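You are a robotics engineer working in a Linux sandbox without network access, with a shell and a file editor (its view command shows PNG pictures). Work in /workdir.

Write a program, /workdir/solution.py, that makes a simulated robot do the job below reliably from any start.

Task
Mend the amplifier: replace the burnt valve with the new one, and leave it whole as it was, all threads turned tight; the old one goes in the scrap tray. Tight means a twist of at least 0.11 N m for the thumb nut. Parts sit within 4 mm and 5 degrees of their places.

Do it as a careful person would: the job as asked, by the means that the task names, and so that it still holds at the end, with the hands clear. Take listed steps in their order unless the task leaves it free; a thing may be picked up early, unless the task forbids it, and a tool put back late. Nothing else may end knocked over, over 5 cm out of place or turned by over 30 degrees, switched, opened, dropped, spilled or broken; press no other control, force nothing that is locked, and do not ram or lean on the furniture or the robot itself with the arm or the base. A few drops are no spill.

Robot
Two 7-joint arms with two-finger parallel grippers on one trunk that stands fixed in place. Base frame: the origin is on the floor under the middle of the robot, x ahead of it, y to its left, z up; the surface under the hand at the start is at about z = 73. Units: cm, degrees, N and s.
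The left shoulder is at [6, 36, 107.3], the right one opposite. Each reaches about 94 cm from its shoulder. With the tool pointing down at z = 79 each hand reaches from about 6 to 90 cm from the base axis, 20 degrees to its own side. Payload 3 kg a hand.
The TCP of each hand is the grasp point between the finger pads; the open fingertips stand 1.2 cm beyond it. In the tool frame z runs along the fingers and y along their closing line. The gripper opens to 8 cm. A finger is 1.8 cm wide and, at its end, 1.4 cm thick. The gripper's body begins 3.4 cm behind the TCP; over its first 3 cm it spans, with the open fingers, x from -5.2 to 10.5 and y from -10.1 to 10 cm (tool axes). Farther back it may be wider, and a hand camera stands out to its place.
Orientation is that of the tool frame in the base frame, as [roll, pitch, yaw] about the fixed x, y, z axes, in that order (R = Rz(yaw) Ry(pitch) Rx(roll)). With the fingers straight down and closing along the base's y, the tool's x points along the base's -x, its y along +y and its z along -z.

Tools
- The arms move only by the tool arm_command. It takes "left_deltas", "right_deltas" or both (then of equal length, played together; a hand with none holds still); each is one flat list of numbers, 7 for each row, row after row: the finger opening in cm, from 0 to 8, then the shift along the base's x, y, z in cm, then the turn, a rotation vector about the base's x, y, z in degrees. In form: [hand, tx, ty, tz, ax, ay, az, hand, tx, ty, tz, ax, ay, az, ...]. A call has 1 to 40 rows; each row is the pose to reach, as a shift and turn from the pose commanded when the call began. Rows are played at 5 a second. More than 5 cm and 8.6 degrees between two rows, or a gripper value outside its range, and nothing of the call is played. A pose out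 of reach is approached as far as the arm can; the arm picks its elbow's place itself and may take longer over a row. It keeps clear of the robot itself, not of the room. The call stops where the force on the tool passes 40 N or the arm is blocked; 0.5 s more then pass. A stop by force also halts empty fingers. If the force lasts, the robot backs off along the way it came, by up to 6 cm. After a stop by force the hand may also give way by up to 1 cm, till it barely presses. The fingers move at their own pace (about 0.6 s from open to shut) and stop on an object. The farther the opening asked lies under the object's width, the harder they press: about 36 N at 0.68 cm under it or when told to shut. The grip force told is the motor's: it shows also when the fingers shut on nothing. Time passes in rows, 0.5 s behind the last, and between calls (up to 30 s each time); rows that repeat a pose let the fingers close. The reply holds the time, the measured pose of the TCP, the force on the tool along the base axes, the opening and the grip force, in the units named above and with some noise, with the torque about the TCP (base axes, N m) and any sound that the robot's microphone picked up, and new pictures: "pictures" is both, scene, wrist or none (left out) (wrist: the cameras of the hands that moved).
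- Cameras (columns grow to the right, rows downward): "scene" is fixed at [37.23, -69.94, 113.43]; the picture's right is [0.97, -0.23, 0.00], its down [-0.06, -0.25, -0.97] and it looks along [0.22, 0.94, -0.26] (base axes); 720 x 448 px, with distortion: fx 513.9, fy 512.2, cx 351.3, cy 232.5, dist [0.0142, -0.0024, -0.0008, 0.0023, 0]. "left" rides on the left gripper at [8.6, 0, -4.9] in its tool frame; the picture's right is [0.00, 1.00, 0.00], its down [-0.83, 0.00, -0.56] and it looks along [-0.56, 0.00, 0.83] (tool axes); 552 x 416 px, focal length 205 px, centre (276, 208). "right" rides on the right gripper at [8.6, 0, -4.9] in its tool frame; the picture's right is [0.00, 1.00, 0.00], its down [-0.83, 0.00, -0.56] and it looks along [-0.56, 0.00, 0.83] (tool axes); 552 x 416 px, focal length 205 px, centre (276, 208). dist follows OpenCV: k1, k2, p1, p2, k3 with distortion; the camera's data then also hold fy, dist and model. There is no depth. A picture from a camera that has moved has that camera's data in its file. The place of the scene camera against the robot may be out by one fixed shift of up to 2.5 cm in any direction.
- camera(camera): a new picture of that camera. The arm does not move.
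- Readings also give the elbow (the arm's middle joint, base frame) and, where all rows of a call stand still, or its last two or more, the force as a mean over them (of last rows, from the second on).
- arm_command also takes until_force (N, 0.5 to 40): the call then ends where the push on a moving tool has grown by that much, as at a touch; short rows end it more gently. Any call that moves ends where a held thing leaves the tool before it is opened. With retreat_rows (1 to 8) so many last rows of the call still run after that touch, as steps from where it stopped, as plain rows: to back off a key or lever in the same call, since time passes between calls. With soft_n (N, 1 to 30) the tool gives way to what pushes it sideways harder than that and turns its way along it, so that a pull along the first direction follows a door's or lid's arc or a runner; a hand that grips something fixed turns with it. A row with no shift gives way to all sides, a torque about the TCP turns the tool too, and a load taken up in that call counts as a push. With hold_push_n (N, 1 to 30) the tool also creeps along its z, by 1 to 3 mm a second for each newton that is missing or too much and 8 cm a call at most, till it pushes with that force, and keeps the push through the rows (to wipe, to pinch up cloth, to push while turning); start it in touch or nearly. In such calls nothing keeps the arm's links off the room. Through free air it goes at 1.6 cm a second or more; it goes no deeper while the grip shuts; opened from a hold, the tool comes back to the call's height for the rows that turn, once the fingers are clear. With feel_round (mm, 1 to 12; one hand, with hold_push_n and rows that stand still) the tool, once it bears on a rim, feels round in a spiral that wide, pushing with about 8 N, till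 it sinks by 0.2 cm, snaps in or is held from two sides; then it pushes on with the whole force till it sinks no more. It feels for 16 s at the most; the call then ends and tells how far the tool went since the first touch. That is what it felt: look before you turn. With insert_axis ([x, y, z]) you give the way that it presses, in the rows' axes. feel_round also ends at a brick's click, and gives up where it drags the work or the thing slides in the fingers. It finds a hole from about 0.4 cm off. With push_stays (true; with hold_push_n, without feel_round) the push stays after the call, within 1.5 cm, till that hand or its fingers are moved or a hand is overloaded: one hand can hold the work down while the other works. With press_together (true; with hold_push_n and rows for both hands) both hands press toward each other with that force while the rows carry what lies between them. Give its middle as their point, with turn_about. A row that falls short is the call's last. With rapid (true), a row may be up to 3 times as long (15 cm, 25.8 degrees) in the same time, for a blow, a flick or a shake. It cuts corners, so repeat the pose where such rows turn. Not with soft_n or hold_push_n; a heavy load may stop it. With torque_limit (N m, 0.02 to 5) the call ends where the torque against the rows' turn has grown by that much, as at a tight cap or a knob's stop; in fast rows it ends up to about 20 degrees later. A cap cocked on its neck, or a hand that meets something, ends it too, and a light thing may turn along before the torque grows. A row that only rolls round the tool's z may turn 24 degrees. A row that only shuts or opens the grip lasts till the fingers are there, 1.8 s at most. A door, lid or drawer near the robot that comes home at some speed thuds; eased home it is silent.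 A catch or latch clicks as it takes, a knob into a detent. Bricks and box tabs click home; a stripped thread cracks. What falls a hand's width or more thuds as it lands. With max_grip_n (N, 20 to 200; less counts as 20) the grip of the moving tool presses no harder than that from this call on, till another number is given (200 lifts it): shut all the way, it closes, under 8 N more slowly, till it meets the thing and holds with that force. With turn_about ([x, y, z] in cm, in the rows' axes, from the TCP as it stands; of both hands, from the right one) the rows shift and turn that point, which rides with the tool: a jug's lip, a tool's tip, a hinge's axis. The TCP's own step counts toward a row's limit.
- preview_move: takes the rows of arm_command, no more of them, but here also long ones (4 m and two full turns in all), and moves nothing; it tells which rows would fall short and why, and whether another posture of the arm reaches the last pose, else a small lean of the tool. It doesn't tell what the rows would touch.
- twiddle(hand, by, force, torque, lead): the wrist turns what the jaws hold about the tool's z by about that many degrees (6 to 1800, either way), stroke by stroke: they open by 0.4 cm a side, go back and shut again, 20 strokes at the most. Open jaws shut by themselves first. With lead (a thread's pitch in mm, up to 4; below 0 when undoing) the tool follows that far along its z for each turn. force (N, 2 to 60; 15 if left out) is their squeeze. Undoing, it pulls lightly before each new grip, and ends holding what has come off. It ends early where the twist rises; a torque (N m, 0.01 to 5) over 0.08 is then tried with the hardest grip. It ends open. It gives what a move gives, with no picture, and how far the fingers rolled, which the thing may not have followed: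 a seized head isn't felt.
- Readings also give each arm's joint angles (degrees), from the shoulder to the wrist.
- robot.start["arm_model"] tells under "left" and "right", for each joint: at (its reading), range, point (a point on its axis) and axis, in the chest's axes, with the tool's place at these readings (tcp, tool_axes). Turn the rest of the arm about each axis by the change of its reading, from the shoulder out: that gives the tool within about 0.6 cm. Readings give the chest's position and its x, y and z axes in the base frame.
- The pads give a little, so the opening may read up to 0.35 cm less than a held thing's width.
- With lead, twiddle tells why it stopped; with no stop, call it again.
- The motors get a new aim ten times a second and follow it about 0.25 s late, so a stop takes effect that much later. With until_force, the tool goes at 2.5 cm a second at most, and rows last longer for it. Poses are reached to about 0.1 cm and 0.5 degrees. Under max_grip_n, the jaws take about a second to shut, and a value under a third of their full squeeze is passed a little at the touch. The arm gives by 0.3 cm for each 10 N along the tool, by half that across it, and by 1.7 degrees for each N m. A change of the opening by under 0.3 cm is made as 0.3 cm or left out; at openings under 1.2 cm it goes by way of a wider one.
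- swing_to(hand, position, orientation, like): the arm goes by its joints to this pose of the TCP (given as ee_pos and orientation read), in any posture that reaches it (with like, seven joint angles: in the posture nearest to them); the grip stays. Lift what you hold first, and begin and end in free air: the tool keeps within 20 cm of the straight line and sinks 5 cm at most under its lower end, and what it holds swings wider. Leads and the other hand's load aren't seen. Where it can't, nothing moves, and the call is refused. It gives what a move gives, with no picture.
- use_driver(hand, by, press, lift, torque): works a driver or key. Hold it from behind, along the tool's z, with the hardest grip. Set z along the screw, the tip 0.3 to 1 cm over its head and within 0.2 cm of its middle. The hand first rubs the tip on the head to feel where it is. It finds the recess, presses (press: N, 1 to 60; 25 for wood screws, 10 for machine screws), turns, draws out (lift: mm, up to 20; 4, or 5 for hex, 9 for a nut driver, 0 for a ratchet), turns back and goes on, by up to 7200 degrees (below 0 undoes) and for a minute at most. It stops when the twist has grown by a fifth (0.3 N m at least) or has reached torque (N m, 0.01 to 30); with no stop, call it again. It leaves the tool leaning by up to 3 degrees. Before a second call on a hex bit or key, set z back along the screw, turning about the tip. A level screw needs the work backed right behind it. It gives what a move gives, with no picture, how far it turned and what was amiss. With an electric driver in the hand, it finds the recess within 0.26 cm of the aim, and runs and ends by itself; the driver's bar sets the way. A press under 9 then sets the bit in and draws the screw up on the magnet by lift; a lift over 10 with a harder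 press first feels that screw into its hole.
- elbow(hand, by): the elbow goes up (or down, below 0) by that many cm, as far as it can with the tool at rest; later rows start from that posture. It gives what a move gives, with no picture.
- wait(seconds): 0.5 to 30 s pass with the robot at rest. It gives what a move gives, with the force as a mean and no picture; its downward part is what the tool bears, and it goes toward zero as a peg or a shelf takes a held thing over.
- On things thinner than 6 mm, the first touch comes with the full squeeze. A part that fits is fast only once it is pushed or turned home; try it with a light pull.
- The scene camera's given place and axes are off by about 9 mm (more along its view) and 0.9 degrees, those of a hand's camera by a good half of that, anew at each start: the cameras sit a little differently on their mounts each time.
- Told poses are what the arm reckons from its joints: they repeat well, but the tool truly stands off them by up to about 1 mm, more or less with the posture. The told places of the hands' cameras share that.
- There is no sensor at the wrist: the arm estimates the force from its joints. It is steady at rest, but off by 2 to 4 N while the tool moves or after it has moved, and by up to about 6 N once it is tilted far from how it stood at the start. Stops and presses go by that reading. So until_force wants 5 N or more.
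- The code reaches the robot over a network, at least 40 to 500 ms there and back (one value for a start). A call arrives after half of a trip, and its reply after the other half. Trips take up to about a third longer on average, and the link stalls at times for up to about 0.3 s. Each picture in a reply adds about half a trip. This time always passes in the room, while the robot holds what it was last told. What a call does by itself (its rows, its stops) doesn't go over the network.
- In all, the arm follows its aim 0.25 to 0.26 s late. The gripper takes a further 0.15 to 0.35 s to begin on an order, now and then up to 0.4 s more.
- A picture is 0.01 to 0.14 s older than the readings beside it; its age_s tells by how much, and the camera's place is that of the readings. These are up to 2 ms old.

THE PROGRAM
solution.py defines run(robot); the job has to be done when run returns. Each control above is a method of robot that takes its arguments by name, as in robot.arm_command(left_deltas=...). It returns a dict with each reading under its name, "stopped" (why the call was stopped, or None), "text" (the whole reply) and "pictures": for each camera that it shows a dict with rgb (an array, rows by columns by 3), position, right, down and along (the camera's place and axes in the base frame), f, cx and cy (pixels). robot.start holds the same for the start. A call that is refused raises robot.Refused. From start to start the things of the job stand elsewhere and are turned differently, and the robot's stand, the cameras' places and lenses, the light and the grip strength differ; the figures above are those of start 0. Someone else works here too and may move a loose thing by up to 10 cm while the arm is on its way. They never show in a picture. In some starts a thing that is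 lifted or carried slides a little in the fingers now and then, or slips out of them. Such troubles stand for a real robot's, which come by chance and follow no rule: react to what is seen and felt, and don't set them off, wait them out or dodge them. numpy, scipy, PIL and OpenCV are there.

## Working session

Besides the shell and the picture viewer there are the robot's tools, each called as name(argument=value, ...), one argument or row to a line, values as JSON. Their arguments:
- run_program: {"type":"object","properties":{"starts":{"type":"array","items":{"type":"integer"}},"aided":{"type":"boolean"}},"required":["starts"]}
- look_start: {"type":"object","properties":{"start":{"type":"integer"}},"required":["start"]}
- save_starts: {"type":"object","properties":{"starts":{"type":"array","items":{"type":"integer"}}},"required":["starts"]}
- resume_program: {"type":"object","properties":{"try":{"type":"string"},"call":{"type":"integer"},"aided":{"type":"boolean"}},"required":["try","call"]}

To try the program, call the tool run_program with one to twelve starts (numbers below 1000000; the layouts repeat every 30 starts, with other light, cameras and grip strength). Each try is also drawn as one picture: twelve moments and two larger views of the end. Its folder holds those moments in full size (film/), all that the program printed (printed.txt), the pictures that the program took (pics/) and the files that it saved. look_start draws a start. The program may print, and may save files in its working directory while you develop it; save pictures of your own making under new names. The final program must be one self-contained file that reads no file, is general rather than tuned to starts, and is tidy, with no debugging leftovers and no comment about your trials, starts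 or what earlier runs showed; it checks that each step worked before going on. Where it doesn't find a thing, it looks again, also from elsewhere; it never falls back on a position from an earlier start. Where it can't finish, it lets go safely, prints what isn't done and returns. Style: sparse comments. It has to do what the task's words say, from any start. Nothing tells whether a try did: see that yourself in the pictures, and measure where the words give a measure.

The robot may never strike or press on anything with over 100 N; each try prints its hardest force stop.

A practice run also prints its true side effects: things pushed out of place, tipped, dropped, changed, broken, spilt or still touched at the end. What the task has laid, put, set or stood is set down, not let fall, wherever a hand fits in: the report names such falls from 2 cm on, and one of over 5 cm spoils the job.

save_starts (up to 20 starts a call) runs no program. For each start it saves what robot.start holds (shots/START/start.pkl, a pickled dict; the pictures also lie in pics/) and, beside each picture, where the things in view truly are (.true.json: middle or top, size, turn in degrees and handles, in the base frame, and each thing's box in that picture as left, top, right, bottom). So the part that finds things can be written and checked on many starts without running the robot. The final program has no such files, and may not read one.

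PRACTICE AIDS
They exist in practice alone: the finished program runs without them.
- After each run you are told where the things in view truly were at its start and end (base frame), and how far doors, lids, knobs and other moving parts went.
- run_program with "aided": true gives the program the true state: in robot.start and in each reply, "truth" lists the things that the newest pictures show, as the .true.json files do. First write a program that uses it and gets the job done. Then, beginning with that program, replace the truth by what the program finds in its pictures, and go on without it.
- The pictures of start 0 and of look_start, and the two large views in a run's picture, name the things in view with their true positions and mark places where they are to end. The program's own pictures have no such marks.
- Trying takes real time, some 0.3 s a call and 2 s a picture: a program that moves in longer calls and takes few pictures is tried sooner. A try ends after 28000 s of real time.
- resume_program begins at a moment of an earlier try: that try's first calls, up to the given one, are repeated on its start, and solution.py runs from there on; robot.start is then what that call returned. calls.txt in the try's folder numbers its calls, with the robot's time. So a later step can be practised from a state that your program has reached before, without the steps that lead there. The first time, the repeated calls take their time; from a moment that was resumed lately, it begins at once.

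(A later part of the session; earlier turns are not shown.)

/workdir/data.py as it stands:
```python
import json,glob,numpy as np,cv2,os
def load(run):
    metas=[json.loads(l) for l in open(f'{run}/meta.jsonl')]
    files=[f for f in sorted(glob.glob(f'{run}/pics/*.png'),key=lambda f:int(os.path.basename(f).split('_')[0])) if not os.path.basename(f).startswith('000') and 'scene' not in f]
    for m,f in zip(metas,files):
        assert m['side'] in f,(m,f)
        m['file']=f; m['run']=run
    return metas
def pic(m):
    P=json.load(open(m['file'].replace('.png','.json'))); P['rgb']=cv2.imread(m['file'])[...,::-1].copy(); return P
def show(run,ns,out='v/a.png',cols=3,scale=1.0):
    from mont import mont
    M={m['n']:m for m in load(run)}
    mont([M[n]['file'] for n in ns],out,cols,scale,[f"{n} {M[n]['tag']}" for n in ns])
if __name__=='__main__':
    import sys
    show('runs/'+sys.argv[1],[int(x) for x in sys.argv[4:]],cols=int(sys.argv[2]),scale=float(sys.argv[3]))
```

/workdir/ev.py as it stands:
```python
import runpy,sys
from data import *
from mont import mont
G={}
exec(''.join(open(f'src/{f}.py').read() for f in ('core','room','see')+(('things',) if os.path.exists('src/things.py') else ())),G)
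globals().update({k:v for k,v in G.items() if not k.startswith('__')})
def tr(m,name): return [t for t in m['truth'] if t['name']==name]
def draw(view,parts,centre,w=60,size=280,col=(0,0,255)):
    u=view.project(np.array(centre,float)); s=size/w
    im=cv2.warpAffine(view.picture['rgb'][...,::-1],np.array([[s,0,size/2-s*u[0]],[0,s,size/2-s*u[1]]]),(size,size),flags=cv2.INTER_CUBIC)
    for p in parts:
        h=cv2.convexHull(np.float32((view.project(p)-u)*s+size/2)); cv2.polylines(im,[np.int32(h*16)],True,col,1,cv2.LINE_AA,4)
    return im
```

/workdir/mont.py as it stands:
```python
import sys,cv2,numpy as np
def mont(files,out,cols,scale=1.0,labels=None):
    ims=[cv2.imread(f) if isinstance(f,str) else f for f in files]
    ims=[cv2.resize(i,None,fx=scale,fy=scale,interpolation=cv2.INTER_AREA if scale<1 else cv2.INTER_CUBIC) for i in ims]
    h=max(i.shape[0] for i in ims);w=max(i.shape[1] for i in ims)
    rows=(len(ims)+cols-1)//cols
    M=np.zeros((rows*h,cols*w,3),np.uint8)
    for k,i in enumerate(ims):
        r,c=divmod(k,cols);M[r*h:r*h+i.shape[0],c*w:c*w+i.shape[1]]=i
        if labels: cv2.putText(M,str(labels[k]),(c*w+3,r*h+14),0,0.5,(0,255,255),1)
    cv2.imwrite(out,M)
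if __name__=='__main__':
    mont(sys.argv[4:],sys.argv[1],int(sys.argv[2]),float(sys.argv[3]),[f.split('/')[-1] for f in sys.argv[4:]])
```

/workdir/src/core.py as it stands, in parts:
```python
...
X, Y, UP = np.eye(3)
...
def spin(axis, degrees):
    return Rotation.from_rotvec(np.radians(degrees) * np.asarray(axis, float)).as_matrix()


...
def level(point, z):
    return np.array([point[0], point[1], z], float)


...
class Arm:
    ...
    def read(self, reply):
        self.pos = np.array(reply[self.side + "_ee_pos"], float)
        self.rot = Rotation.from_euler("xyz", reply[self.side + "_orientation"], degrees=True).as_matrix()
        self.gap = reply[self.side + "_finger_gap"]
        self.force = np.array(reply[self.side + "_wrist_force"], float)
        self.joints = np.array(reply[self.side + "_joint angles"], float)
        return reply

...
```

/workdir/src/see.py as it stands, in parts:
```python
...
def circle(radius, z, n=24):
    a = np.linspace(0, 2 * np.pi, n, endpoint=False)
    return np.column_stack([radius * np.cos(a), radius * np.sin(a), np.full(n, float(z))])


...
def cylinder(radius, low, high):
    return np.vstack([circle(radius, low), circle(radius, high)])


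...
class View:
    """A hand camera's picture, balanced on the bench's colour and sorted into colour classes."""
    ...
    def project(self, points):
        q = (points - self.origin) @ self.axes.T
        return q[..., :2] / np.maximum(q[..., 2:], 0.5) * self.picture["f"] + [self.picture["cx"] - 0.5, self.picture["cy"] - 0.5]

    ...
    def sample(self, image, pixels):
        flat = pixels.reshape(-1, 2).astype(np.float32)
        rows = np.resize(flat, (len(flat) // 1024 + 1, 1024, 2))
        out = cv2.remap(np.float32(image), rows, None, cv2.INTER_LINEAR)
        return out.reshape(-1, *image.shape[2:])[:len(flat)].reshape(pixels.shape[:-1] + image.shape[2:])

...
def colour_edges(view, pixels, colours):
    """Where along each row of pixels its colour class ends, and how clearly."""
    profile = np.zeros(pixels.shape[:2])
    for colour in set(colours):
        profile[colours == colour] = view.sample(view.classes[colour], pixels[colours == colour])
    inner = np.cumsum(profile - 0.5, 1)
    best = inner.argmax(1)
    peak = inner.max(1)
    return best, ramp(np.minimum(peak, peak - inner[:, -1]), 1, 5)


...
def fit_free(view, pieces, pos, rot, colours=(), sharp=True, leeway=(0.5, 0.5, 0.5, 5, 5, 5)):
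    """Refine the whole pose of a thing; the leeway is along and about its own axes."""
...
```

View /workdir/v/a.png

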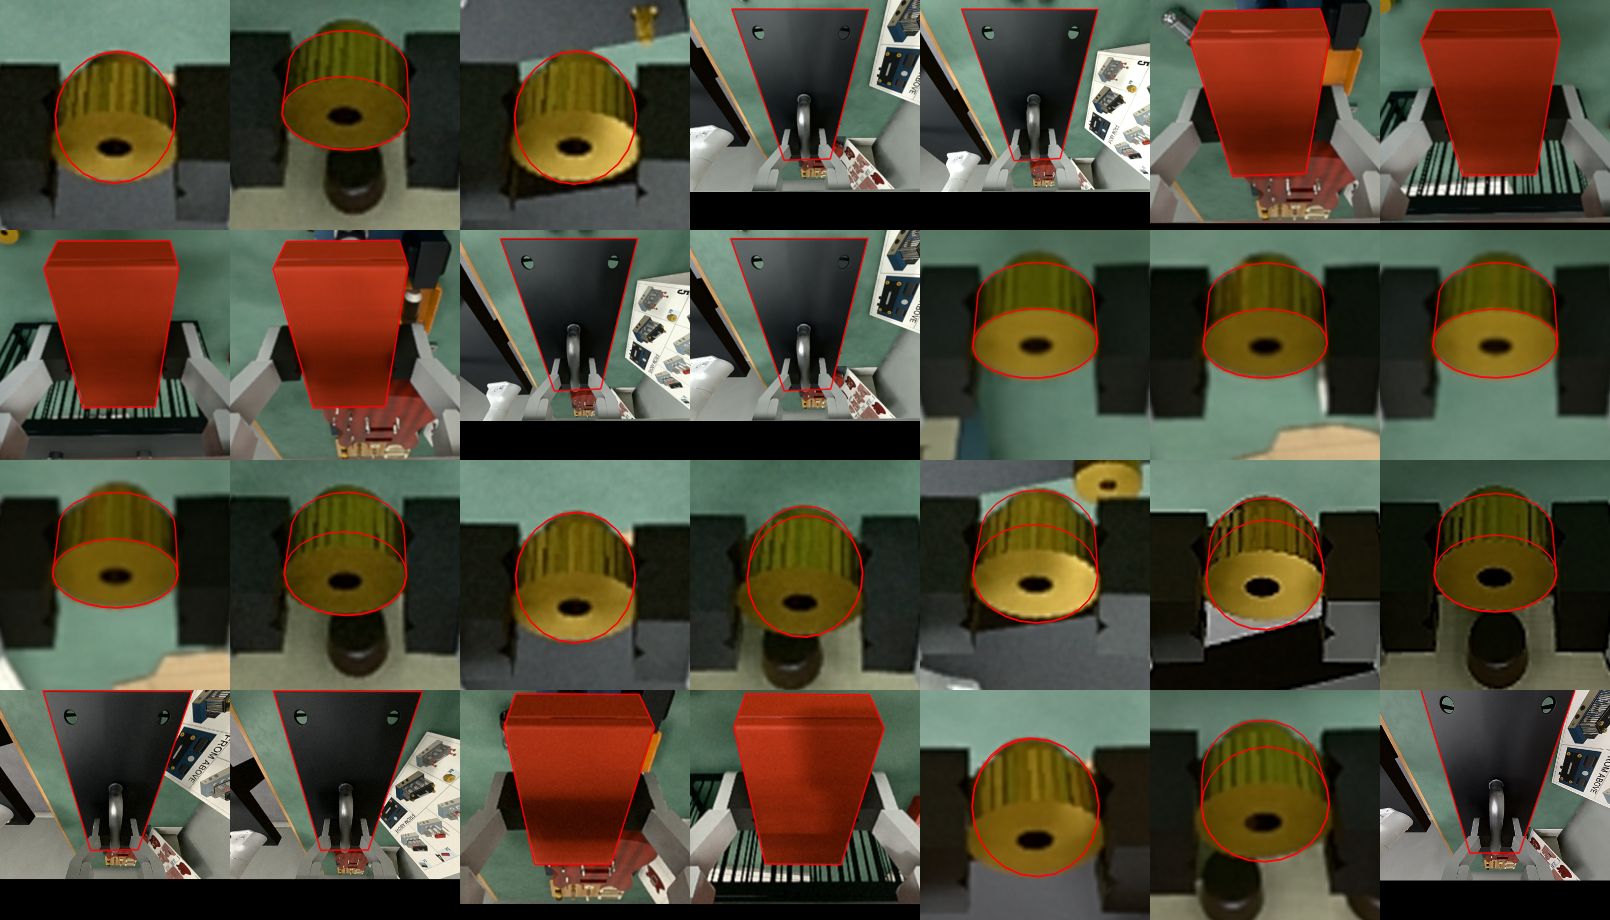

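```bash
cd /workdir; python3 - <<'E'
s=open('src/see.py').read()
s=s.replace("    for colour in set(colours):\n","    for colour in set(colours) - {\"\"}:\n")
open('src/see.py','w').write(s)
E
cat > t11.py <<'E'
from ev import *
ims=[]
FLIP=np.diag([-1.,1,-1])
NUTP=[np.vstack([cylinder(0.98,-0.85,0),circle(0.6,-1.3)]),circle(0.24,0),circle(0.98,0)]
VP=[cylinder(1.57,-3.2,-1.0),np.vstack([cylinder(1.45,-1.0,3.4),circle(1.1,4.1),circle(.5,4.4)])]
for r in ('015_start0','015_start10','015_start25'):
  for m in load('runs/'+r):
    for name,tags,pieces,cols,dz,top in (('thumb nut',('nut_held','stud','nut_spot'),NUTP,('olive','dark',''),-0.1,0.65),('valve',('new_held','socket'),VP,('brown',''),-2.3,0),('burnt valve',('burnt_held',),VP,('dark',''),-2.3,0)):
        if m['tag'] not in tags or not tr(m,name): continue
        if name=='thumb nut' and (r[-2:]!='t0' and m['n']>10 or 12<m['n']<79 or m['n'] in(84,85)) or r[-2:]=='25' and m['n']>60: continue
        pos,rot=np.array(m['pos']),np.array(m['rot']); t=min(tr(m,name),key=lambda t:np.linalg.norm(t['centre']-pos)); c=np.array(t['centre'])+top*UP
        v=View(pic(m),np.load(f"runs/{r}/mount_{m['side']}.npy")); R=rot@FLIP; out=[]
        for e in (0,1):
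            R0=R@spin(Y,4*e)
            p,Q,s=fit_free(v,pieces,pos+dz*UP+e*R@[0.2,0,-0.2],R0,cols,leeway=(.5,.1,.5,1,5,1))
            out.append(f"{(R.T@(p-c)).round(2)} {Rotation.from_matrix(R.T@Q).as_rotvec(degrees=True).round(1)} {s:.2f}")
        print(r[9:],m['n'],m['tag'],*out,t['tilt'])
        ims.append(draw(v,[p+x@Q.T for x in pieces],p+UP*(name!='thumb nut'),{'thumb nut':80}.get(name,220),270))
mont(ims[-18:],'v/a.png',6)
E
python3 t11.py
```

```text
0 8 nut_held [-0.84  0.1   0.59] [-3.  14.7  0.1] 0.37 [ 0.02  0.09 -0.1 ] [ 0.1 -1.9 -0.1] 0.92 0
0 9 nut_spot [-1.91 -0.12  1.37] [ 5.3 25.6 -0.1] 0.38 [-1.94 -0.06  1.41] [ 0.  25.5  0. ] 0.36 0
0 12 nut_held [-1.95  0.17  1.36] [  0.3  25.9 -13. ] 0.45 [-1.94  0.18  1.36] [ 3.4 25.7 -0.2] 0.46 0
0 41 burnt_held [ 0.31  0.17 -0.15] [-5.5  1.6 -0.2] 0.30 [-0.11  0.25  0.18] [-6.3 -3.   0.2] 0.31 0
0 42 burnt_held [-1.78  0.11  1.79] [  1.9 -11.9   0.1] 0.24 [-1.65  0.22  1.82] [-1.9 -9.3  0.1] 0.20 0
0 65 new_held [ 5.1  -0.49 -7.28] [ -1.1 -29.2  -0.1] 0.13 [ 4.22 -0.46 -6.08] [  3.3 -25.5  -0.1] 0.21 6
0 66 socket [ 1.28  0.16 -3.54] [ -1.  -20.7  -0.1] 0.25 [ 1.26  0.12 -3.48] [ 0.1 -9.9  0.3] 0.19 6
0 79 nut_held [ 0.09 -0.12 -0.02] [-1.9 -1.  -0.4] 0.91 [ 0.09 -0.12 -0.03] [-1.9 -0.9 -0.3] 0.92 1
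0 80 stud [-0.01 -0.04 -0.06] [-0.3 -0.5 -0.5] 0.81 [-0.   -0.04 -0.06] [-0.7 -0.5 -0.6] 0.82 1
0 89 nut_held [-1.29 -0.14  0.94] [  2.5  18.7 -12.7] 0.27 [-1.32 -0.01  0.96] [ 0.6 18.3 18.1] 0.24 1
0 90 stud [-1.99  0.09  1.46] [ 4.9 25.5 -0.1] 0.43 [ 0.11  0.05 -0.04] [-1.  -1.9 -0.5] 0.89 1
0 94 nut_held [-1.37 -0.08  0.95] [  1.   18.9 -26.2] 0.26 [-0.   -0.08 -0.04] [ 0.2 -1.3  0.3] 0.86 0
0 95 stud [-1.95  0.26  1.4 ] [-0.7 25.6  0.2] 0.50 [ 0.05  0.15 -0.03] [-0.2 -1.1 -0.3] 0.95 0
10 8 nut_held [-2.62 -0.08  2.  ] [ 1.8 32.9 -0.4] 0.28 [-0.05 -0.02  0.03] [-0.1 -1.  -0.2] 0.83 0
10 9 nut_spot [-2.12 -0.08  1.64] [ 2.3 27.9 -0.2] 0.36 [-2.08 -0.08  1.62] [ 3.8 27.7 -0.2] 0.36 0
10 41 burnt_held [ 0.52  0.27 -0.78] [-1.2 -7.  -0.1] 0.25 [ 0.56  0.28 -0.82] [-1.1 -6.9 -0.2] 0.25 1
10 42 burnt_held [ 0.42 -0.18 -0.81] [ 2.2 -9.4  0.4] 0.23 [ 0.15 -0.14 -0.9 ] [  0.9 -16.3   0.3] 0.26 0
10 65 new_held [ 0.39  0.22 -0.75] [ -9.1  -5.5 -25.6] 0.31 [ 1.75 -0.12 -3.3 ] [  2.2 -16.1  -0.1] 0.24 6
10 66 socket [ 1.18  0.05 -1.18] [6.3 7.9 0.1] 0.32 [ 2.68 -0.04 -2.84] [11.2 29.5 -0.3] 0.36 6
25 8 nut_held [-1.38 -0.02  1.1 ] [ 5.4 28.4 61.6] 0.48 [-0.12 -0.07  0.01] [-0.4 -0.2 -0.1] 0.83 0
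25 9 nut_spot [ 0.07 -0.01  0.1 ] [-0.5 -1.  -0.1] 0.80 [ 0.07 -0.01  0.1 ] [-0.4 -0.8 -0.3] 0.81 0
25 41 burnt_held [-0.58 -0.23  0.5 ] [ 8.1 -7.4 -0.2] 0.19 [-0.   -0.04 -0.31] [ 4.1 -6.5 -0.3] 0.27 0
25 42 burnt_held [-1.55  0.32  0.18] [ -6.4 -29.6   0.5] 0.27 [-1.55  0.27  0.25] [ -4.6 -29.1  -0.3] 0.26 0
```

View /workdir/v/a.png

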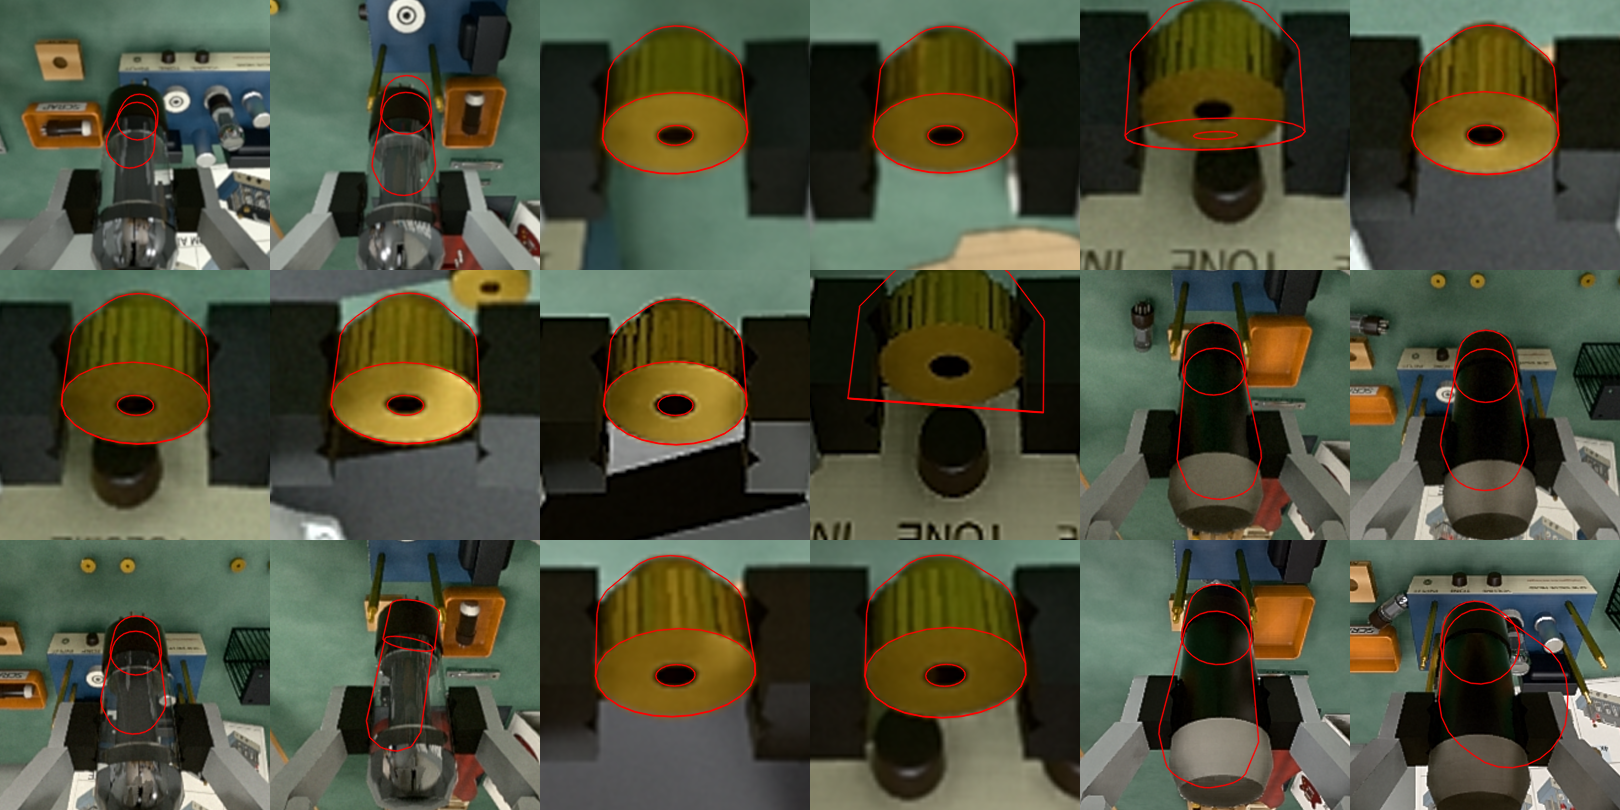

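```bash
cd /workdir; cat > t12.py <<'E'
from ev import *
ims=[]
BASE=[cylinder(1.57,-3.2,-1.0),cylinder(0.45,-4.4,-3.2)]
for r in ('015_start0','015_start10','015_start25'):
  for m in load('runs/'+r):
    if m['tag'] in ('side12','side5','side_held','lying_held') and not (r[-2:]=='25' and m['n']>47):
        pos,rot=np.array(m['pos']),np.array(m['rot']); T=tr(m,'valve')+tr(m,'burnt valve')
        if not T: continue
        t=min(T,key=lambda t:np.linalg.norm(t['centre']-pos)); c=np.array(t['centre'])
        v=View(pic(m),np.load(f"runs/{r}/mount_{m['side']}.npy"))
        if m['tag'] in('side12','side5'): p0,R=np.array([45,0,99.7]),np.eye(3)
        else: R=rot@spin(Y,-90); p0=pos+2.1*R[:,2]
        if np.linalg.norm(p0-c)>1.5: continue
        p,Q,s=fit_free(v,BASE,p0,R,('dark',''),leeway=(.5,.1,.5,2,5,1))
        print(r[9:],m['n'],m['tag'],(R.T@(p-c)).round(2),Rotation.from_matrix(R.T@Q).as_rotvec(degrees=True).round(1),round(s,2),t['tilt'],m['gap'])
        ims.append(draw(v,[p+x@Q.T for x in BASE],p0-2*R[:,2],205*9/np.linalg.norm(p0-v.origin),270))
mont(ims[:24],'v/a.png',6)
E
python3 t12.py
```

```text
0 43 side12 [0.03 0.76 0.53] [-1.4  1.2 -0.2] 0.6 0 4.97
0 44 side5 [-0.12  0.31  0.28] [-4.9 -2.2 -0. ] 0.55 0 4.97
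0 46 side_held [-0.97  0.29 -0.52] [-12.8 -16.7  -1.3] 0.25 0 3.08
0 47 lying_held [ 0.21  0.63 -3.97] [-9.  47.9 -0.7] 0.2 89 3.08
0 59 lying_held [ 0.57 -1.26 -1.19] [32.4 27.3 -0.4] 0.28 92 3.22
0 60 side_held [ 1.46 -0.33 -0.57] [11.1 37.   0.4] 0.41 6 3.22
0 63 side5 [-0.01  0.37  0.09] [-13.1   4.1   0.1] 0.66 6 4.6
0 64 side12 [-0.05  0.7   0.31] [-10.4   3.1   0.1] 0.51 6 4.6
10 43 side12 [0.06 0.72 0.53] [-0.1  0.2  0. ] 0.62 0 4.99
10 44 side5 [-0.59  0.05 -0.09] [-11.  -12.9  -0.3] 0.23 0 4.99
10 46 side_held [ 0.05  0.02 -0.54] [ 2.7 13.8 -0.1] 0.31 0 3.08
10 47 lying_held [ 0.25 -0.04 -0.19] [-0.5  9.2 -0.9] 0.53 90 3.08
10 59 lying_held [ 0.16 -0.04  0.02] [5.8 4.5 0.2] 0.64 92 3.22
10 60 side_held [-0.39 -1.24 -2.39] [33.5 25.8 15.4] 0.26 7 3.22
10 63 side5 [-0.36  0.01 -0.31] [-12.    3.   28.1] 0.31 6 4.62
10 64 side12 [-0.5  -0.17 -0.26] [-13.2  -6.5  -0.1] 0.34 6 4.62
25 43 side12 [-0.46  1.06 -0.42] [-30.2 -16.3   0.1] 0.36 0 5.01
25 44 side5 [0.11 0.26 1.17] [-3.  -0.9  0. ] 0.24 0 5.01
25 46 side_held [-0.79  0.09 -1.5 ] [-1.1 12.9 -0.5] 0.14 0 3.07
25 47 lying_held [-1.97 -0.51 -2.02] [11.9 -7.1 -0.3] 0.17 90 3.07
```

View /workdir/v/a.png

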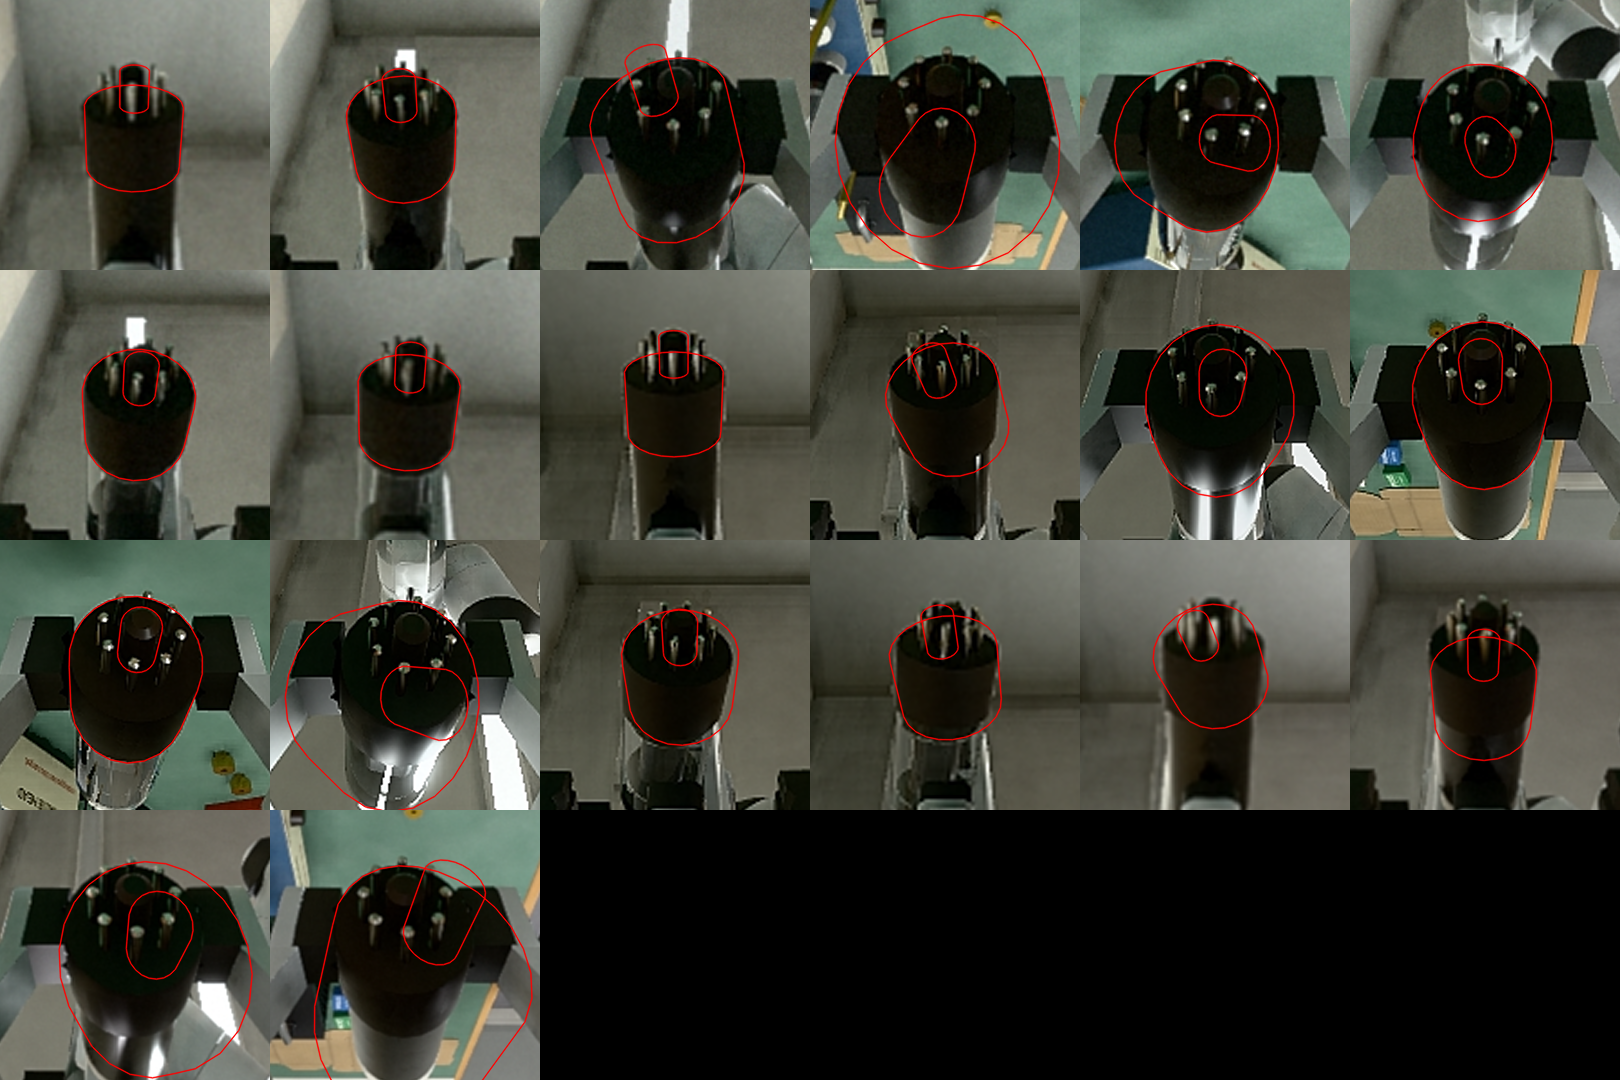

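```bash
cd /workdir; for f in runs/01[234]_start{0,2}/{printed,log}.txt runs/00[456]_start0/printed.txt; do [ -f $f ] && { echo == $f; grep -i -E "twid|twist|torque|tight|stroke" $f | cut -c1-330 | head -9; }; done; cat e8.py | head -60
```

```text
== runs/012_start0/printed.txt
== runs/013_start0/printed.txt
== runs/014_start0/printed.txt
== runs/012_start0/log.txt
== runs/013_start0/log.txt
 r t 159.6 p [55.73  0.21 90.3 ] rpy [180.0, 0.0, 155.8] gap 2.97 gf 0.1 F [-0.1  1.9 -0.3] T [-0.33  0.05 -0.38] q [31, 24, 6, 113, -3, 44, 62] the twist at the wrist rose to the torque asked for
fingers rolled: 322.0; strokes: 5; stopped: the twist at the wrist rose to the torque asked for
== runs/014_start0/log.txt
== runs/013_start2/printed.txt
== runs/014_start2/printed.txt
== runs/013_start2/log.txt
 r t 161.2 p [55.76  0.19 90.21] rpy [-180.0, 0.1, -81.8] gap 3.07 gf 0.0 F [-2.   0.6 -0.9] T [-0.08 -0.2  -0.06] q [7, 27, 31, 112, -19, 46, -50] the twist at the wrist rose to the torque asked for
fingers rolled: 295.0; strokes: 4; stopped: the twist at the wrist rose to the torque asked for
== runs/014_start2/log.txt
== runs/004_start0/printed.txt
== runs/005_start0/printed.txt
left_ft_torque: [0.1, 0.11, -0.2]
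right_ft_torque: [-0.02, -0.16, -0.3]
strokes: 6
['stopped', 'text', 'time_s', 'left_ee_pos', 'left_orientation', 'left_wrist_force', 'left_mean force', 'left_ft_torque', 'left_finger_gap', 'left_gripper_force', 'left_joint angles', 'left_elbow', 'right_ee_pos', 'right_orientation', 'right_wrist_force', 'right_mean force', 'right_ft_torque', 'right_finger_gap', 'right_gripper_
left_ft_torque: [0.11, -0.08, -0.23]
right_ft_torque: [-0.04, 0.07, -0.29]
strokes: 6
['stopped', 'text', 'time_s', 'left_ee_pos', 'left_orientation', 'left_wrist_force', 'left_mean force', 'left_ft_torque', 'left_finger_gap', 'left_gripper_force', 'left_joint angles', 'left_elbow', 'right_ee_pos', 'right_orientation', 'right_wrist_force', 'right_mean force', 'right_ft_torque', 'right_finger_gap', 'right_gripper_
left_ft_torque: [0.38, 0.24, -0.07]
== runs/006_start0/printed.txt
def tq(robot,A,n=4):
    T=[]
    for i in range(n): A.take(robot.wait(seconds=0.5)); T.append(A.t[2])
    return float(np.mean(T).round(2))
def run(robot):
    R = Arm(robot,'right'); L = Arm(robot,'left'); A=R
    c=np.array(truth(robot.start,'valve cage')[0]['centre']); c[2]=0
    nv=[t for t in truth(robot.start,'valve') if t['tilt']>10][0]['yaw']
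    case={46:0,129:1,176:2,-3:3,107:4,120:5}[int(nv)]; log('case',case)
    L.move([42,50,110])
    n=c+[-2.8,-8.8,0]
    A.move(n+[0,0,98], down(90), grip=3.0); A.say(); A.move(n+[0,0,90.3], step=1.5,hold=1); A.say()
    def yaw():
        r=robot.camera(camera='right')
        return [(t['yaw']) for t in truth(r,'thumb nut') if abs(t['centre'][0]-n[0])+abs(t['centre'][1]-n[1])<2]
    def step(a):
        r=A.move(R=rot(Z,a)@A.cR,hold=1); s=[l for l in r['text'].split('\n') if 'heard' in l]; t=tq(robot,A)
        log(a,A.r['right_orientation'][2],t,yaw(),s or '')
    log('free');
    for a in (5,5,-5,-5): step(a)
    A.move(grip=0,hold=3,max_grip_n=20 if case%2 else 200); A.say()
    for a in (2,2,2,4,4,8,8,16): step(a)
    for a in (-8,-8,-8,-6,-6,-4,-4,-4,-4,-4,-8,-8,-16,-32): step(a)
    A.move(grip=3,hold=2); log('open',tq(robot,A),yaw())
```

```bash
cd /workdir; cat e7.py | tail -22; cut -c1-260 runs/013_start0/log.txt | tail -22; cut -c1-260 runs/013_start2/log.txt | tail -12; cut -c1-200 runs/005_start0/printed.txt | grep -v "^\[" | sed -n '1,50p'
```

```text
    for i in range(10):
        r=A.move(A.cp-[0,0,0.15],step=0.2,hold=1); out.append('%.2f:%.0f%s'%(A.p[2],A.f[2],snd(r)))
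        if A.f[2]>6: break
    log(' '.join(out)); A.say(); A.look(); brief(A.r,'thumb nut')
    if A.p[2]>91.0:
        r=A.play([(A.grip,A.cp,A.cR)]*3,hold_push_n=8,feel_round=4); log(r['text'][-330:]); A.say(); A.look(); brief(A.r,'thumb nut')
    A.move([n[0],n[1],A.p[2]-0.1],grip=1.2) if case<2 else A.move(A.p-[0,0,0.1],grip=1.2)
    for i in range(7):
        rows=A.roll(1.2,-S,-dz); rows+=[rows[-1]]
        r=A.play(rows); A.say(str(snd(r)))
        rows=A.roll(2.8,S,0); rows+=[rows[-1]]
        A.play(rows)
        if i in(0,1,6): A.look(); log([(t['foot_top_z'],t['yaw'],t['tilt']) for t in truth(A.r,'thumb nut') if abs(t['centre'][0]-n[0])+abs(t['centre'][1]-n[1])<2])
    for i in range(3):
        r=A.take(robot.twiddle(hand='right', by=900, lead=0.8, torque=[0.15,0.2,0.25,0.3,0.4,0.6][case], force=15)); A.sync(); A.say(); log(r['text'][r['text'].find('fingers rolled'):].replace('\n','; '))
        A.look(); log([(t['foot_top_z'],t['yaw'],t['tilt']) for t in truth(A.r,'thumb nut') if abs(t['centre'][0]-n[0])+abs(t['centre'][1]-n[1])<2])
        if r['stopped']: break
    A.move([n[0],n[1],90.3],down(90),grip=2.8); A.move(grip=0)
    log('t0',tq(robot,A))
    for i in range(10):
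        r=A.move(R=rot(Z,-[1,1,1,1,2,2,4,8,16,32][i])@A.cR,hold=1); s=snd(r); t=tq(robot,A,4); A.look()
        log(i,A.r['right_orientation'][2],t,s,[(t['yaw']) for t in truth(A.r,'thumb nut') if abs(t['centre'][0]-n[0])+abs(t['centre'][1]-n[1])<2])
6 
7 
8 
 r t 67.4 p [55.76  0.2  92.83] rpy [180.0, 0.0, 44.8] gap 1.91 gf 36.4 F [-0.6  0.7 -0.5] T [-0.17 -0.32 -0.23] q [-10, 32, 51, 110, -31, 52, -169] 
    thumb nut [([55.8, 17.8, 89.5], -90.0, 0), ([61.4, 17.8, 89.5], -90.0, 0), ([55.8, 0.2, 92.0], 173.0, 0), ([61.4, 0.2, 89.5], -90.0, 0)]
91.67:0 91.52:1 91.34:1 91.22:1 91.09:0 90.92:0 90.82:2 90.82:5 90.82:7
 r t 77.5 p [55.77  0.18 90.82] rpy [180.0, 0.0, 44.8] gap 1.91 gf 36.2 F [-2.3  0.4  7.4] T [-0.35 -0.14 -0.12] q [-9, 34, 49, 111, -33, 50, -168] 
    thumb nut [([55.8, 17.8, 89.5], -90.0, 0), ([61.4, 17.8, 89.5], -90.0, 0), ([55.8, 0.2, 90.0], 173.0, 0), ([61.4, 0.2, 89.5], -90.0, 0)]
 r t 81.7 p [55.82  0.18 90.77] rpy [180.0, 0.1, 134.8] gap 1.91 gf 36.3 F [0.2 0.8 3.4] T [-0.05  0.01 -0.25] q [33, 23, 3, 112, -2, 44, 83] 
[([89.3, 90.6], -97.0, 0)]
 r t 89.0 p [55.8   0.19 90.62] rpy [-180.0, 0.2, 135.1] gap 1.84 gf 36.1 F [-2.   1.2  0.2] T [-0.21 -0.37 -0.36] q [33, 23, 4, 112, -2, 44, 82] 
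[([89.3, 90.6], -8.0, 0)]
 r t 96.6 p [55.82  0.21 90.55] rpy [179.9, 0.1, 134.9] gap 1.91 gf 35.8 F [-1.3  1.   0. ] T [-0.01 -0.15 -0.24] q [34, 23, 3, 113, -2, 44, 82] 
 r t 104.1 p [55.78  0.21 90.48] rpy [-179.9, 0.2, 135.0] gap 1.84 gf 36.2 F [1.6 1.8 0.8] T [-0.06 -0.03 -0.28] q [33, 24, 3, 112, -2, 44, 82] 
 r t 111.7 p [55.78  0.21 90.43] rpy [-180.0, 0.0, 134.9] gap 1.91 gf 36.1 F [0.5 2.5 0.3] T [-0.29 -0.12 -0.09] q [34, 24, 2, 112, -1, 44, 82] 
 r t 119.0 p [55.76  0.22 90.38] rpy [-179.8, 0.2, 135.1] gap 1.84 gf 35.6 F [0.5 1.3 0.4] T [-0.06  0.04 -0.38] q [34, 24, 3, 112, -2, 44, 82] 
 r t 126.5 p [55.76  0.2  90.35] rpy [179.9, -0.1, 135.0] gap 1.91 gf 35.9 F [-0.1  1.   0.9] T [-0.11 -0.01 -0.38] q [34, 24, 2, 113, -1, 44, 82] 
[([89.0, 90.3], 82.0, 0)]
 r t 159.6 p [55.73  0.21 90.3 ] rpy [180.0, 0.0, 155.8] gap 2.97 gf 0.1 F [-0.1  1.9 -0.3] T [-0.33  0.05 -0.38] q [31, 24, 6, 113, -3, 44, 62] the twist at the wrist rose to the torque asked for
fingers rolled: 322.0; strokes: 5; stopped: the twist at the wrist rose to the torque asked for
[([88.9, 90.2], 156.0, 0)]
t0 (np.float64(-0.35), np.float64(0.04))
 r t 91.7 p [55.77  0.15 90.67] rpy [-180.0, 0.1, 134.8] gap 1.89 gf 35.9 F [-0.4  0.8  0.8] T [-0.12  0.03 -0.1 ] q [26, 24, 10, 113, -6, 44, 85] 
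[([89.3, 90.6], 8.0, 0)]
 r t 99.6 p [55.74  0.18 90.6 ] rpy [-179.8, 0.0, 135.3] gap 1.85 gf 35.9 F [-0.4 -1.7  1.7] T [ 0.17 -0.19 -0.03] q [27, 24, 9, 112, -5, 45, 84] 
 r t 107.3 p [55.73  0.15 90.54] rpy [179.9, 0.1, 135.0] gap 1.89 gf 35.7 F [-0.9  0.1  2.1] T [-0.05 -0.18 -0.12] q [26, 24, 11, 113, -6, 44, 85] 
 r t 115.0 p [55.76  0.15 90.44] rpy [-180.0, 0.2, 135.2] gap 1.85 gf 36.1 F [-1.6  0.3  0.1] T [-0.11 -0.24 -0.2 ] q [26, 24, 10, 113, -6, 44, 85] 
 r t 122.4 p [55.76  0.17 90.38] rpy [-179.8, 0.1, 134.9] gap 1.89 gf 36.2 F [0.4 0.1 1.3] T [ 0.01 -0.04 -0.16] q [28, 24, 8, 112, -5, 44, 84] 
 r t 130.3 p [55.76  0.16 90.34] rpy [-180.0, 0.2, 135.2] gap 1.85 gf 35.9 F [-0.5  0.2  0. ] T [ 0.05 -0.05 -0.08] q [28, 24, 8, 113, -5, 44, 84] 
[([89.0, 90.3], 99.0, 0)]
 r t 161.2 p [55.76  0.19 90.21] rpy [-180.0, 0.1, -81.8] gap 3.07 gf 0.0 F [-2.   0.6 -0.9] T [-0.08 -0.2  -0.06] q [7, 27, 31, 112, -19, 46, -50] the twist at the wrist rose to the torque asked for
fingers rolled: 295.0; strokes: 4; stopped: the twist at the wrist rose to the torque asked for
[([88.9, 90.2], 172.0, 0)]
t0 (np.float64(-0.13), np.float64(0.05))
 right t 4.8 p [74.05  3.93 97.07] rpy [179.6, 25.0, 179.7] gap 8.0 gf 0.0 F [-0.4 -0.1  0. ] T [ 0.1  -0.15 -0.34] q [32.7, 39.4, -1.0, 82.6, -20.0, 38.1, 45.9] stop None
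 right t 10.9 p [55.87  0.2  90.32] rpy [-180.0, -0.3, 180.0] gap 3.5 gf 0.2 F [-0.5  0.5 -1. ] T [-0.06 -0.11 -0.09] q [28.2, 23.9, 8.2, 112.2, -4.5, 44.3, 38.9] stop None
 right t 76.2 p [55.75  0.21 90.54] rpy [179.3, 0.3, 79.6] gap 3.06 gf 0.1 F [-0.3  0.9 -0.2] T [-0.02 -0.16 -0.3 ] q [-11.0, 35.3, 51.5, 110.9, -36.5, 51.1, -200.1] stop None
time_s: 76.2
left_ee_pos: [40.0, 44.94, 114.97]
left_orientation: [180.0, 0.0, -179.9]
left_wrist_force: [0.4, -1.2, 0.2]
left_mean force: [0.36, -1.15, 0.17]
left_ft_torque: [0.1, 0.11, -0.2]
left_finger_gap: 8.0
left_gripper_force: 0.1
left_joint angles: [-0.4, -38.7, -11.5, 142.2, -7.3, 76.1, -7.6]
left_elbow: [-7.51, 37.52, 137.0]
right_ee_pos: [55.75, 0.21, 90.54]
right_orientation: [179.3, 0.3, 79.6]
right_wrist_force: [-0.3, 0.9, -0.2]
right_mean force: [-0.26, 0.9, -0.15]
right_ft_torque: [-0.02, -0.16, -0.3]
right_finger_gap: 3.06
right_gripper_force: 0.1
right_joint angles: [-11.0, 35.3, 51.5, 110.9, -36.5, 51.1, -200.1]
right_elbow: [29.3, -33.9, 130.11]
chest position: [0.01, 0.02, 107.3]
chest axes: [[1.0, 0.0, 0.0], [0.0, 1.0, 0.0], [0.0, 0.0, 1.0]]
fingers rolled: -980.0
strokes: 6
 right t 148.4 p [55.71  0.19 90.75] rpy [178.9, 0.0, 79.7] gap 2.97 gf 0.1 F [0.4 0.1 0.2] T [-0.04  0.07 -0.29] q [-11.2, 34.9, 51.6, 111.3, -36.4, 50.7, -200.2] stop None
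time_s: 148.4
left_ee_pos: [40.0, 44.94, 114.97]
left_orientation: [180.0, 0.0, -179.9]
left_wrist_force: [0.4, -0.9, 0.6]
left_mean force: [0.43, -0.91, 0.51]
left_ft_torque: [0.11, -0.08, -0.23]
left_finger_gap: 8.0
left_gripper_force: 0.0
left_joint angles: [-0.4, -38.7, -11.4, 142.2, -7.3, 76.1, -7.6]
left_elbow: [-7.51, 37.52, 137.0]
right_ee_pos: [55.71, 0.19, 90.75]
right_orientation: [178.9, 0.0, 79.7]
right_wrist_force: [0.4, 0.1, 0.2]
right_mean force: [0.41, 0.24, 0.15]
right_ft_torque: [-0.04, 0.07, -0.29]
right_finger_gap: 2.97
right_gripper_force: 0.1
right_joint angles: [-11.2, 34.9, 51.6, 111.3, -36.4, 50.7, -200.2]
right_elbow: [29.09, -34.0, 130.32]
chest position: [0.01, 0.02, 107.3]
chest axes: [[1.0, 0.0, 0.0], [0.0, 1.0, 0.0], [0.0, 0.0, 1.0]]
fingers rolled: -900.0
strokes: 6
```

```bash
cd /workdir; for s in 0 2 3 4 5 8; do echo == $s $(grep -o "gf [0-9.]*" runs/013_start$s/log.txt | sort -k2 -n | tail -1); grep -A1 "fingers rolled" runs/013_start$s/log.txt | cut -c1-250; done; cat mk.sh; python3 data.py 015_start0 2 1.5 39 40; cp v/a.png v/b.png; python3 - <<'E'
from ev import *
ims=[]
for r in ('015_start0','015_start10','015_start25'):
  M=load('runs/'+r); C=np.array(tr(M[0],'valve cage')[0]['centre'])
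  for m in M:
    if m['tag'] in ('valves','burnt','new_done') and not(r[-2:]=='25' and m['tag']=='new_done'):
        v=View(pic(m),np.load(f"runs/{r}/mount_{m['side']}.npy")); o=[]
        for dy in (-4.6,1.2):
            p=level(C,0)+[0,dy,0]; px=v.sample(v.rgb,v.project(p+np.vstack([circle(r_,87.5,16) for r_ in (.3,.6,.9)]))).mean(1)
            o.append('med %.0f spread %.2f mad %.2f'%(np.median(px),(np.percentile(px,90)-np.percentile(px,10))/np.median(px),np.abs(np.diff(px)).mean()/np.median(px)))
        print(r,m['tag'],o)
        ims.append(draw(v,[level(C,0)+[0,dy,0]+circle(.9,87.5) for dy in (-4.6,1.2)],level(C,85)+[0,-1.7,0],150,400))
mont(ims,'v/a.png',4)
E
```

```text
== 0 gf 36.4
fingers rolled: 322.0; strokes: 5; stopped: the twist at the wrist rose to the torque asked for
[([88.9, 90.2], 156.0, 0)]
== 2 gf 36.6
fingers rolled: 295.0; strokes: 4; stopped: the twist at the wrist rose to the torque asked for
[([88.9, 90.2], 172.0, 0)]
== 3 gf 35.6
fingers rolled: 900.0; strokes: 6
[([88.9, 90.2], 154.0, 0)]
--
fingers rolled: 900.0; strokes: 7
[([88.9, 90.2], 152.0, 0)]
--
fingers rolled: 900.0; strokes: 7
[([88.9, 90.2], 150.0, 0)]
== 4 gf 40.6
fingers rolled: 900.0; strokes: 6
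[([88.9, 90.2], 173.0, 0)]
--
fingers rolled: 900.0; strokes: 7
[([88.9, 90.2], 172.0, 0)]
--
fingers rolled: 900.0; strokes: 7
[([88.9, 90.2], 171.0, 0)]
== 5 gf 29.6
fingers rolled: 330.0; strokes: 4; stopped: the twist at the wrist rose to the torque asked for
[([88.9, 90.2], 159.0, 0)]
== 8 gf 40.4
fingers rolled: 329.0; strokes: 5; stopped: it turns too hard, or the strokes slip, at about 0.38 N m
[([88.9, 90.2], 156.0, 0)]
#!/bin/bash
cat base.py "$@" > solution.py
015_start0 valves ['med 179 spread 0.07 mad 0.01', 'med 135 spread 0.51 mad 0.10']
015_start0 burnt ['med 201 spread 0.08 mad 0.01', 'med 76 spread 2.71 mad 0.43']
015_start0 new_done ['med 80 spread 0.97 mad 0.29', 'med 84 spread 2.50 mad 0.40']
015_start10 valves ['med 242 spread 0.11 mad 0.02', 'med 160 spread 0.63 mad 0.10']
015_start10 burnt ['med 235 spread 0.12 mad 0.02', 'med 72 spread 3.37 mad 0.58']
015_start10 new_done ['med 79 spread 1.16 mad 0.32', 'med 71 spread 3.22 mad 0.56']
015_start25 valves ['med 161 spread 0.06 mad 0.01', 'med 126 spread 0.62 mad 0.12']
015_start25 burnt ['med 185 spread 0.09 mad 0.01', 'med 76 spread 2.70 mad 0.46']
```

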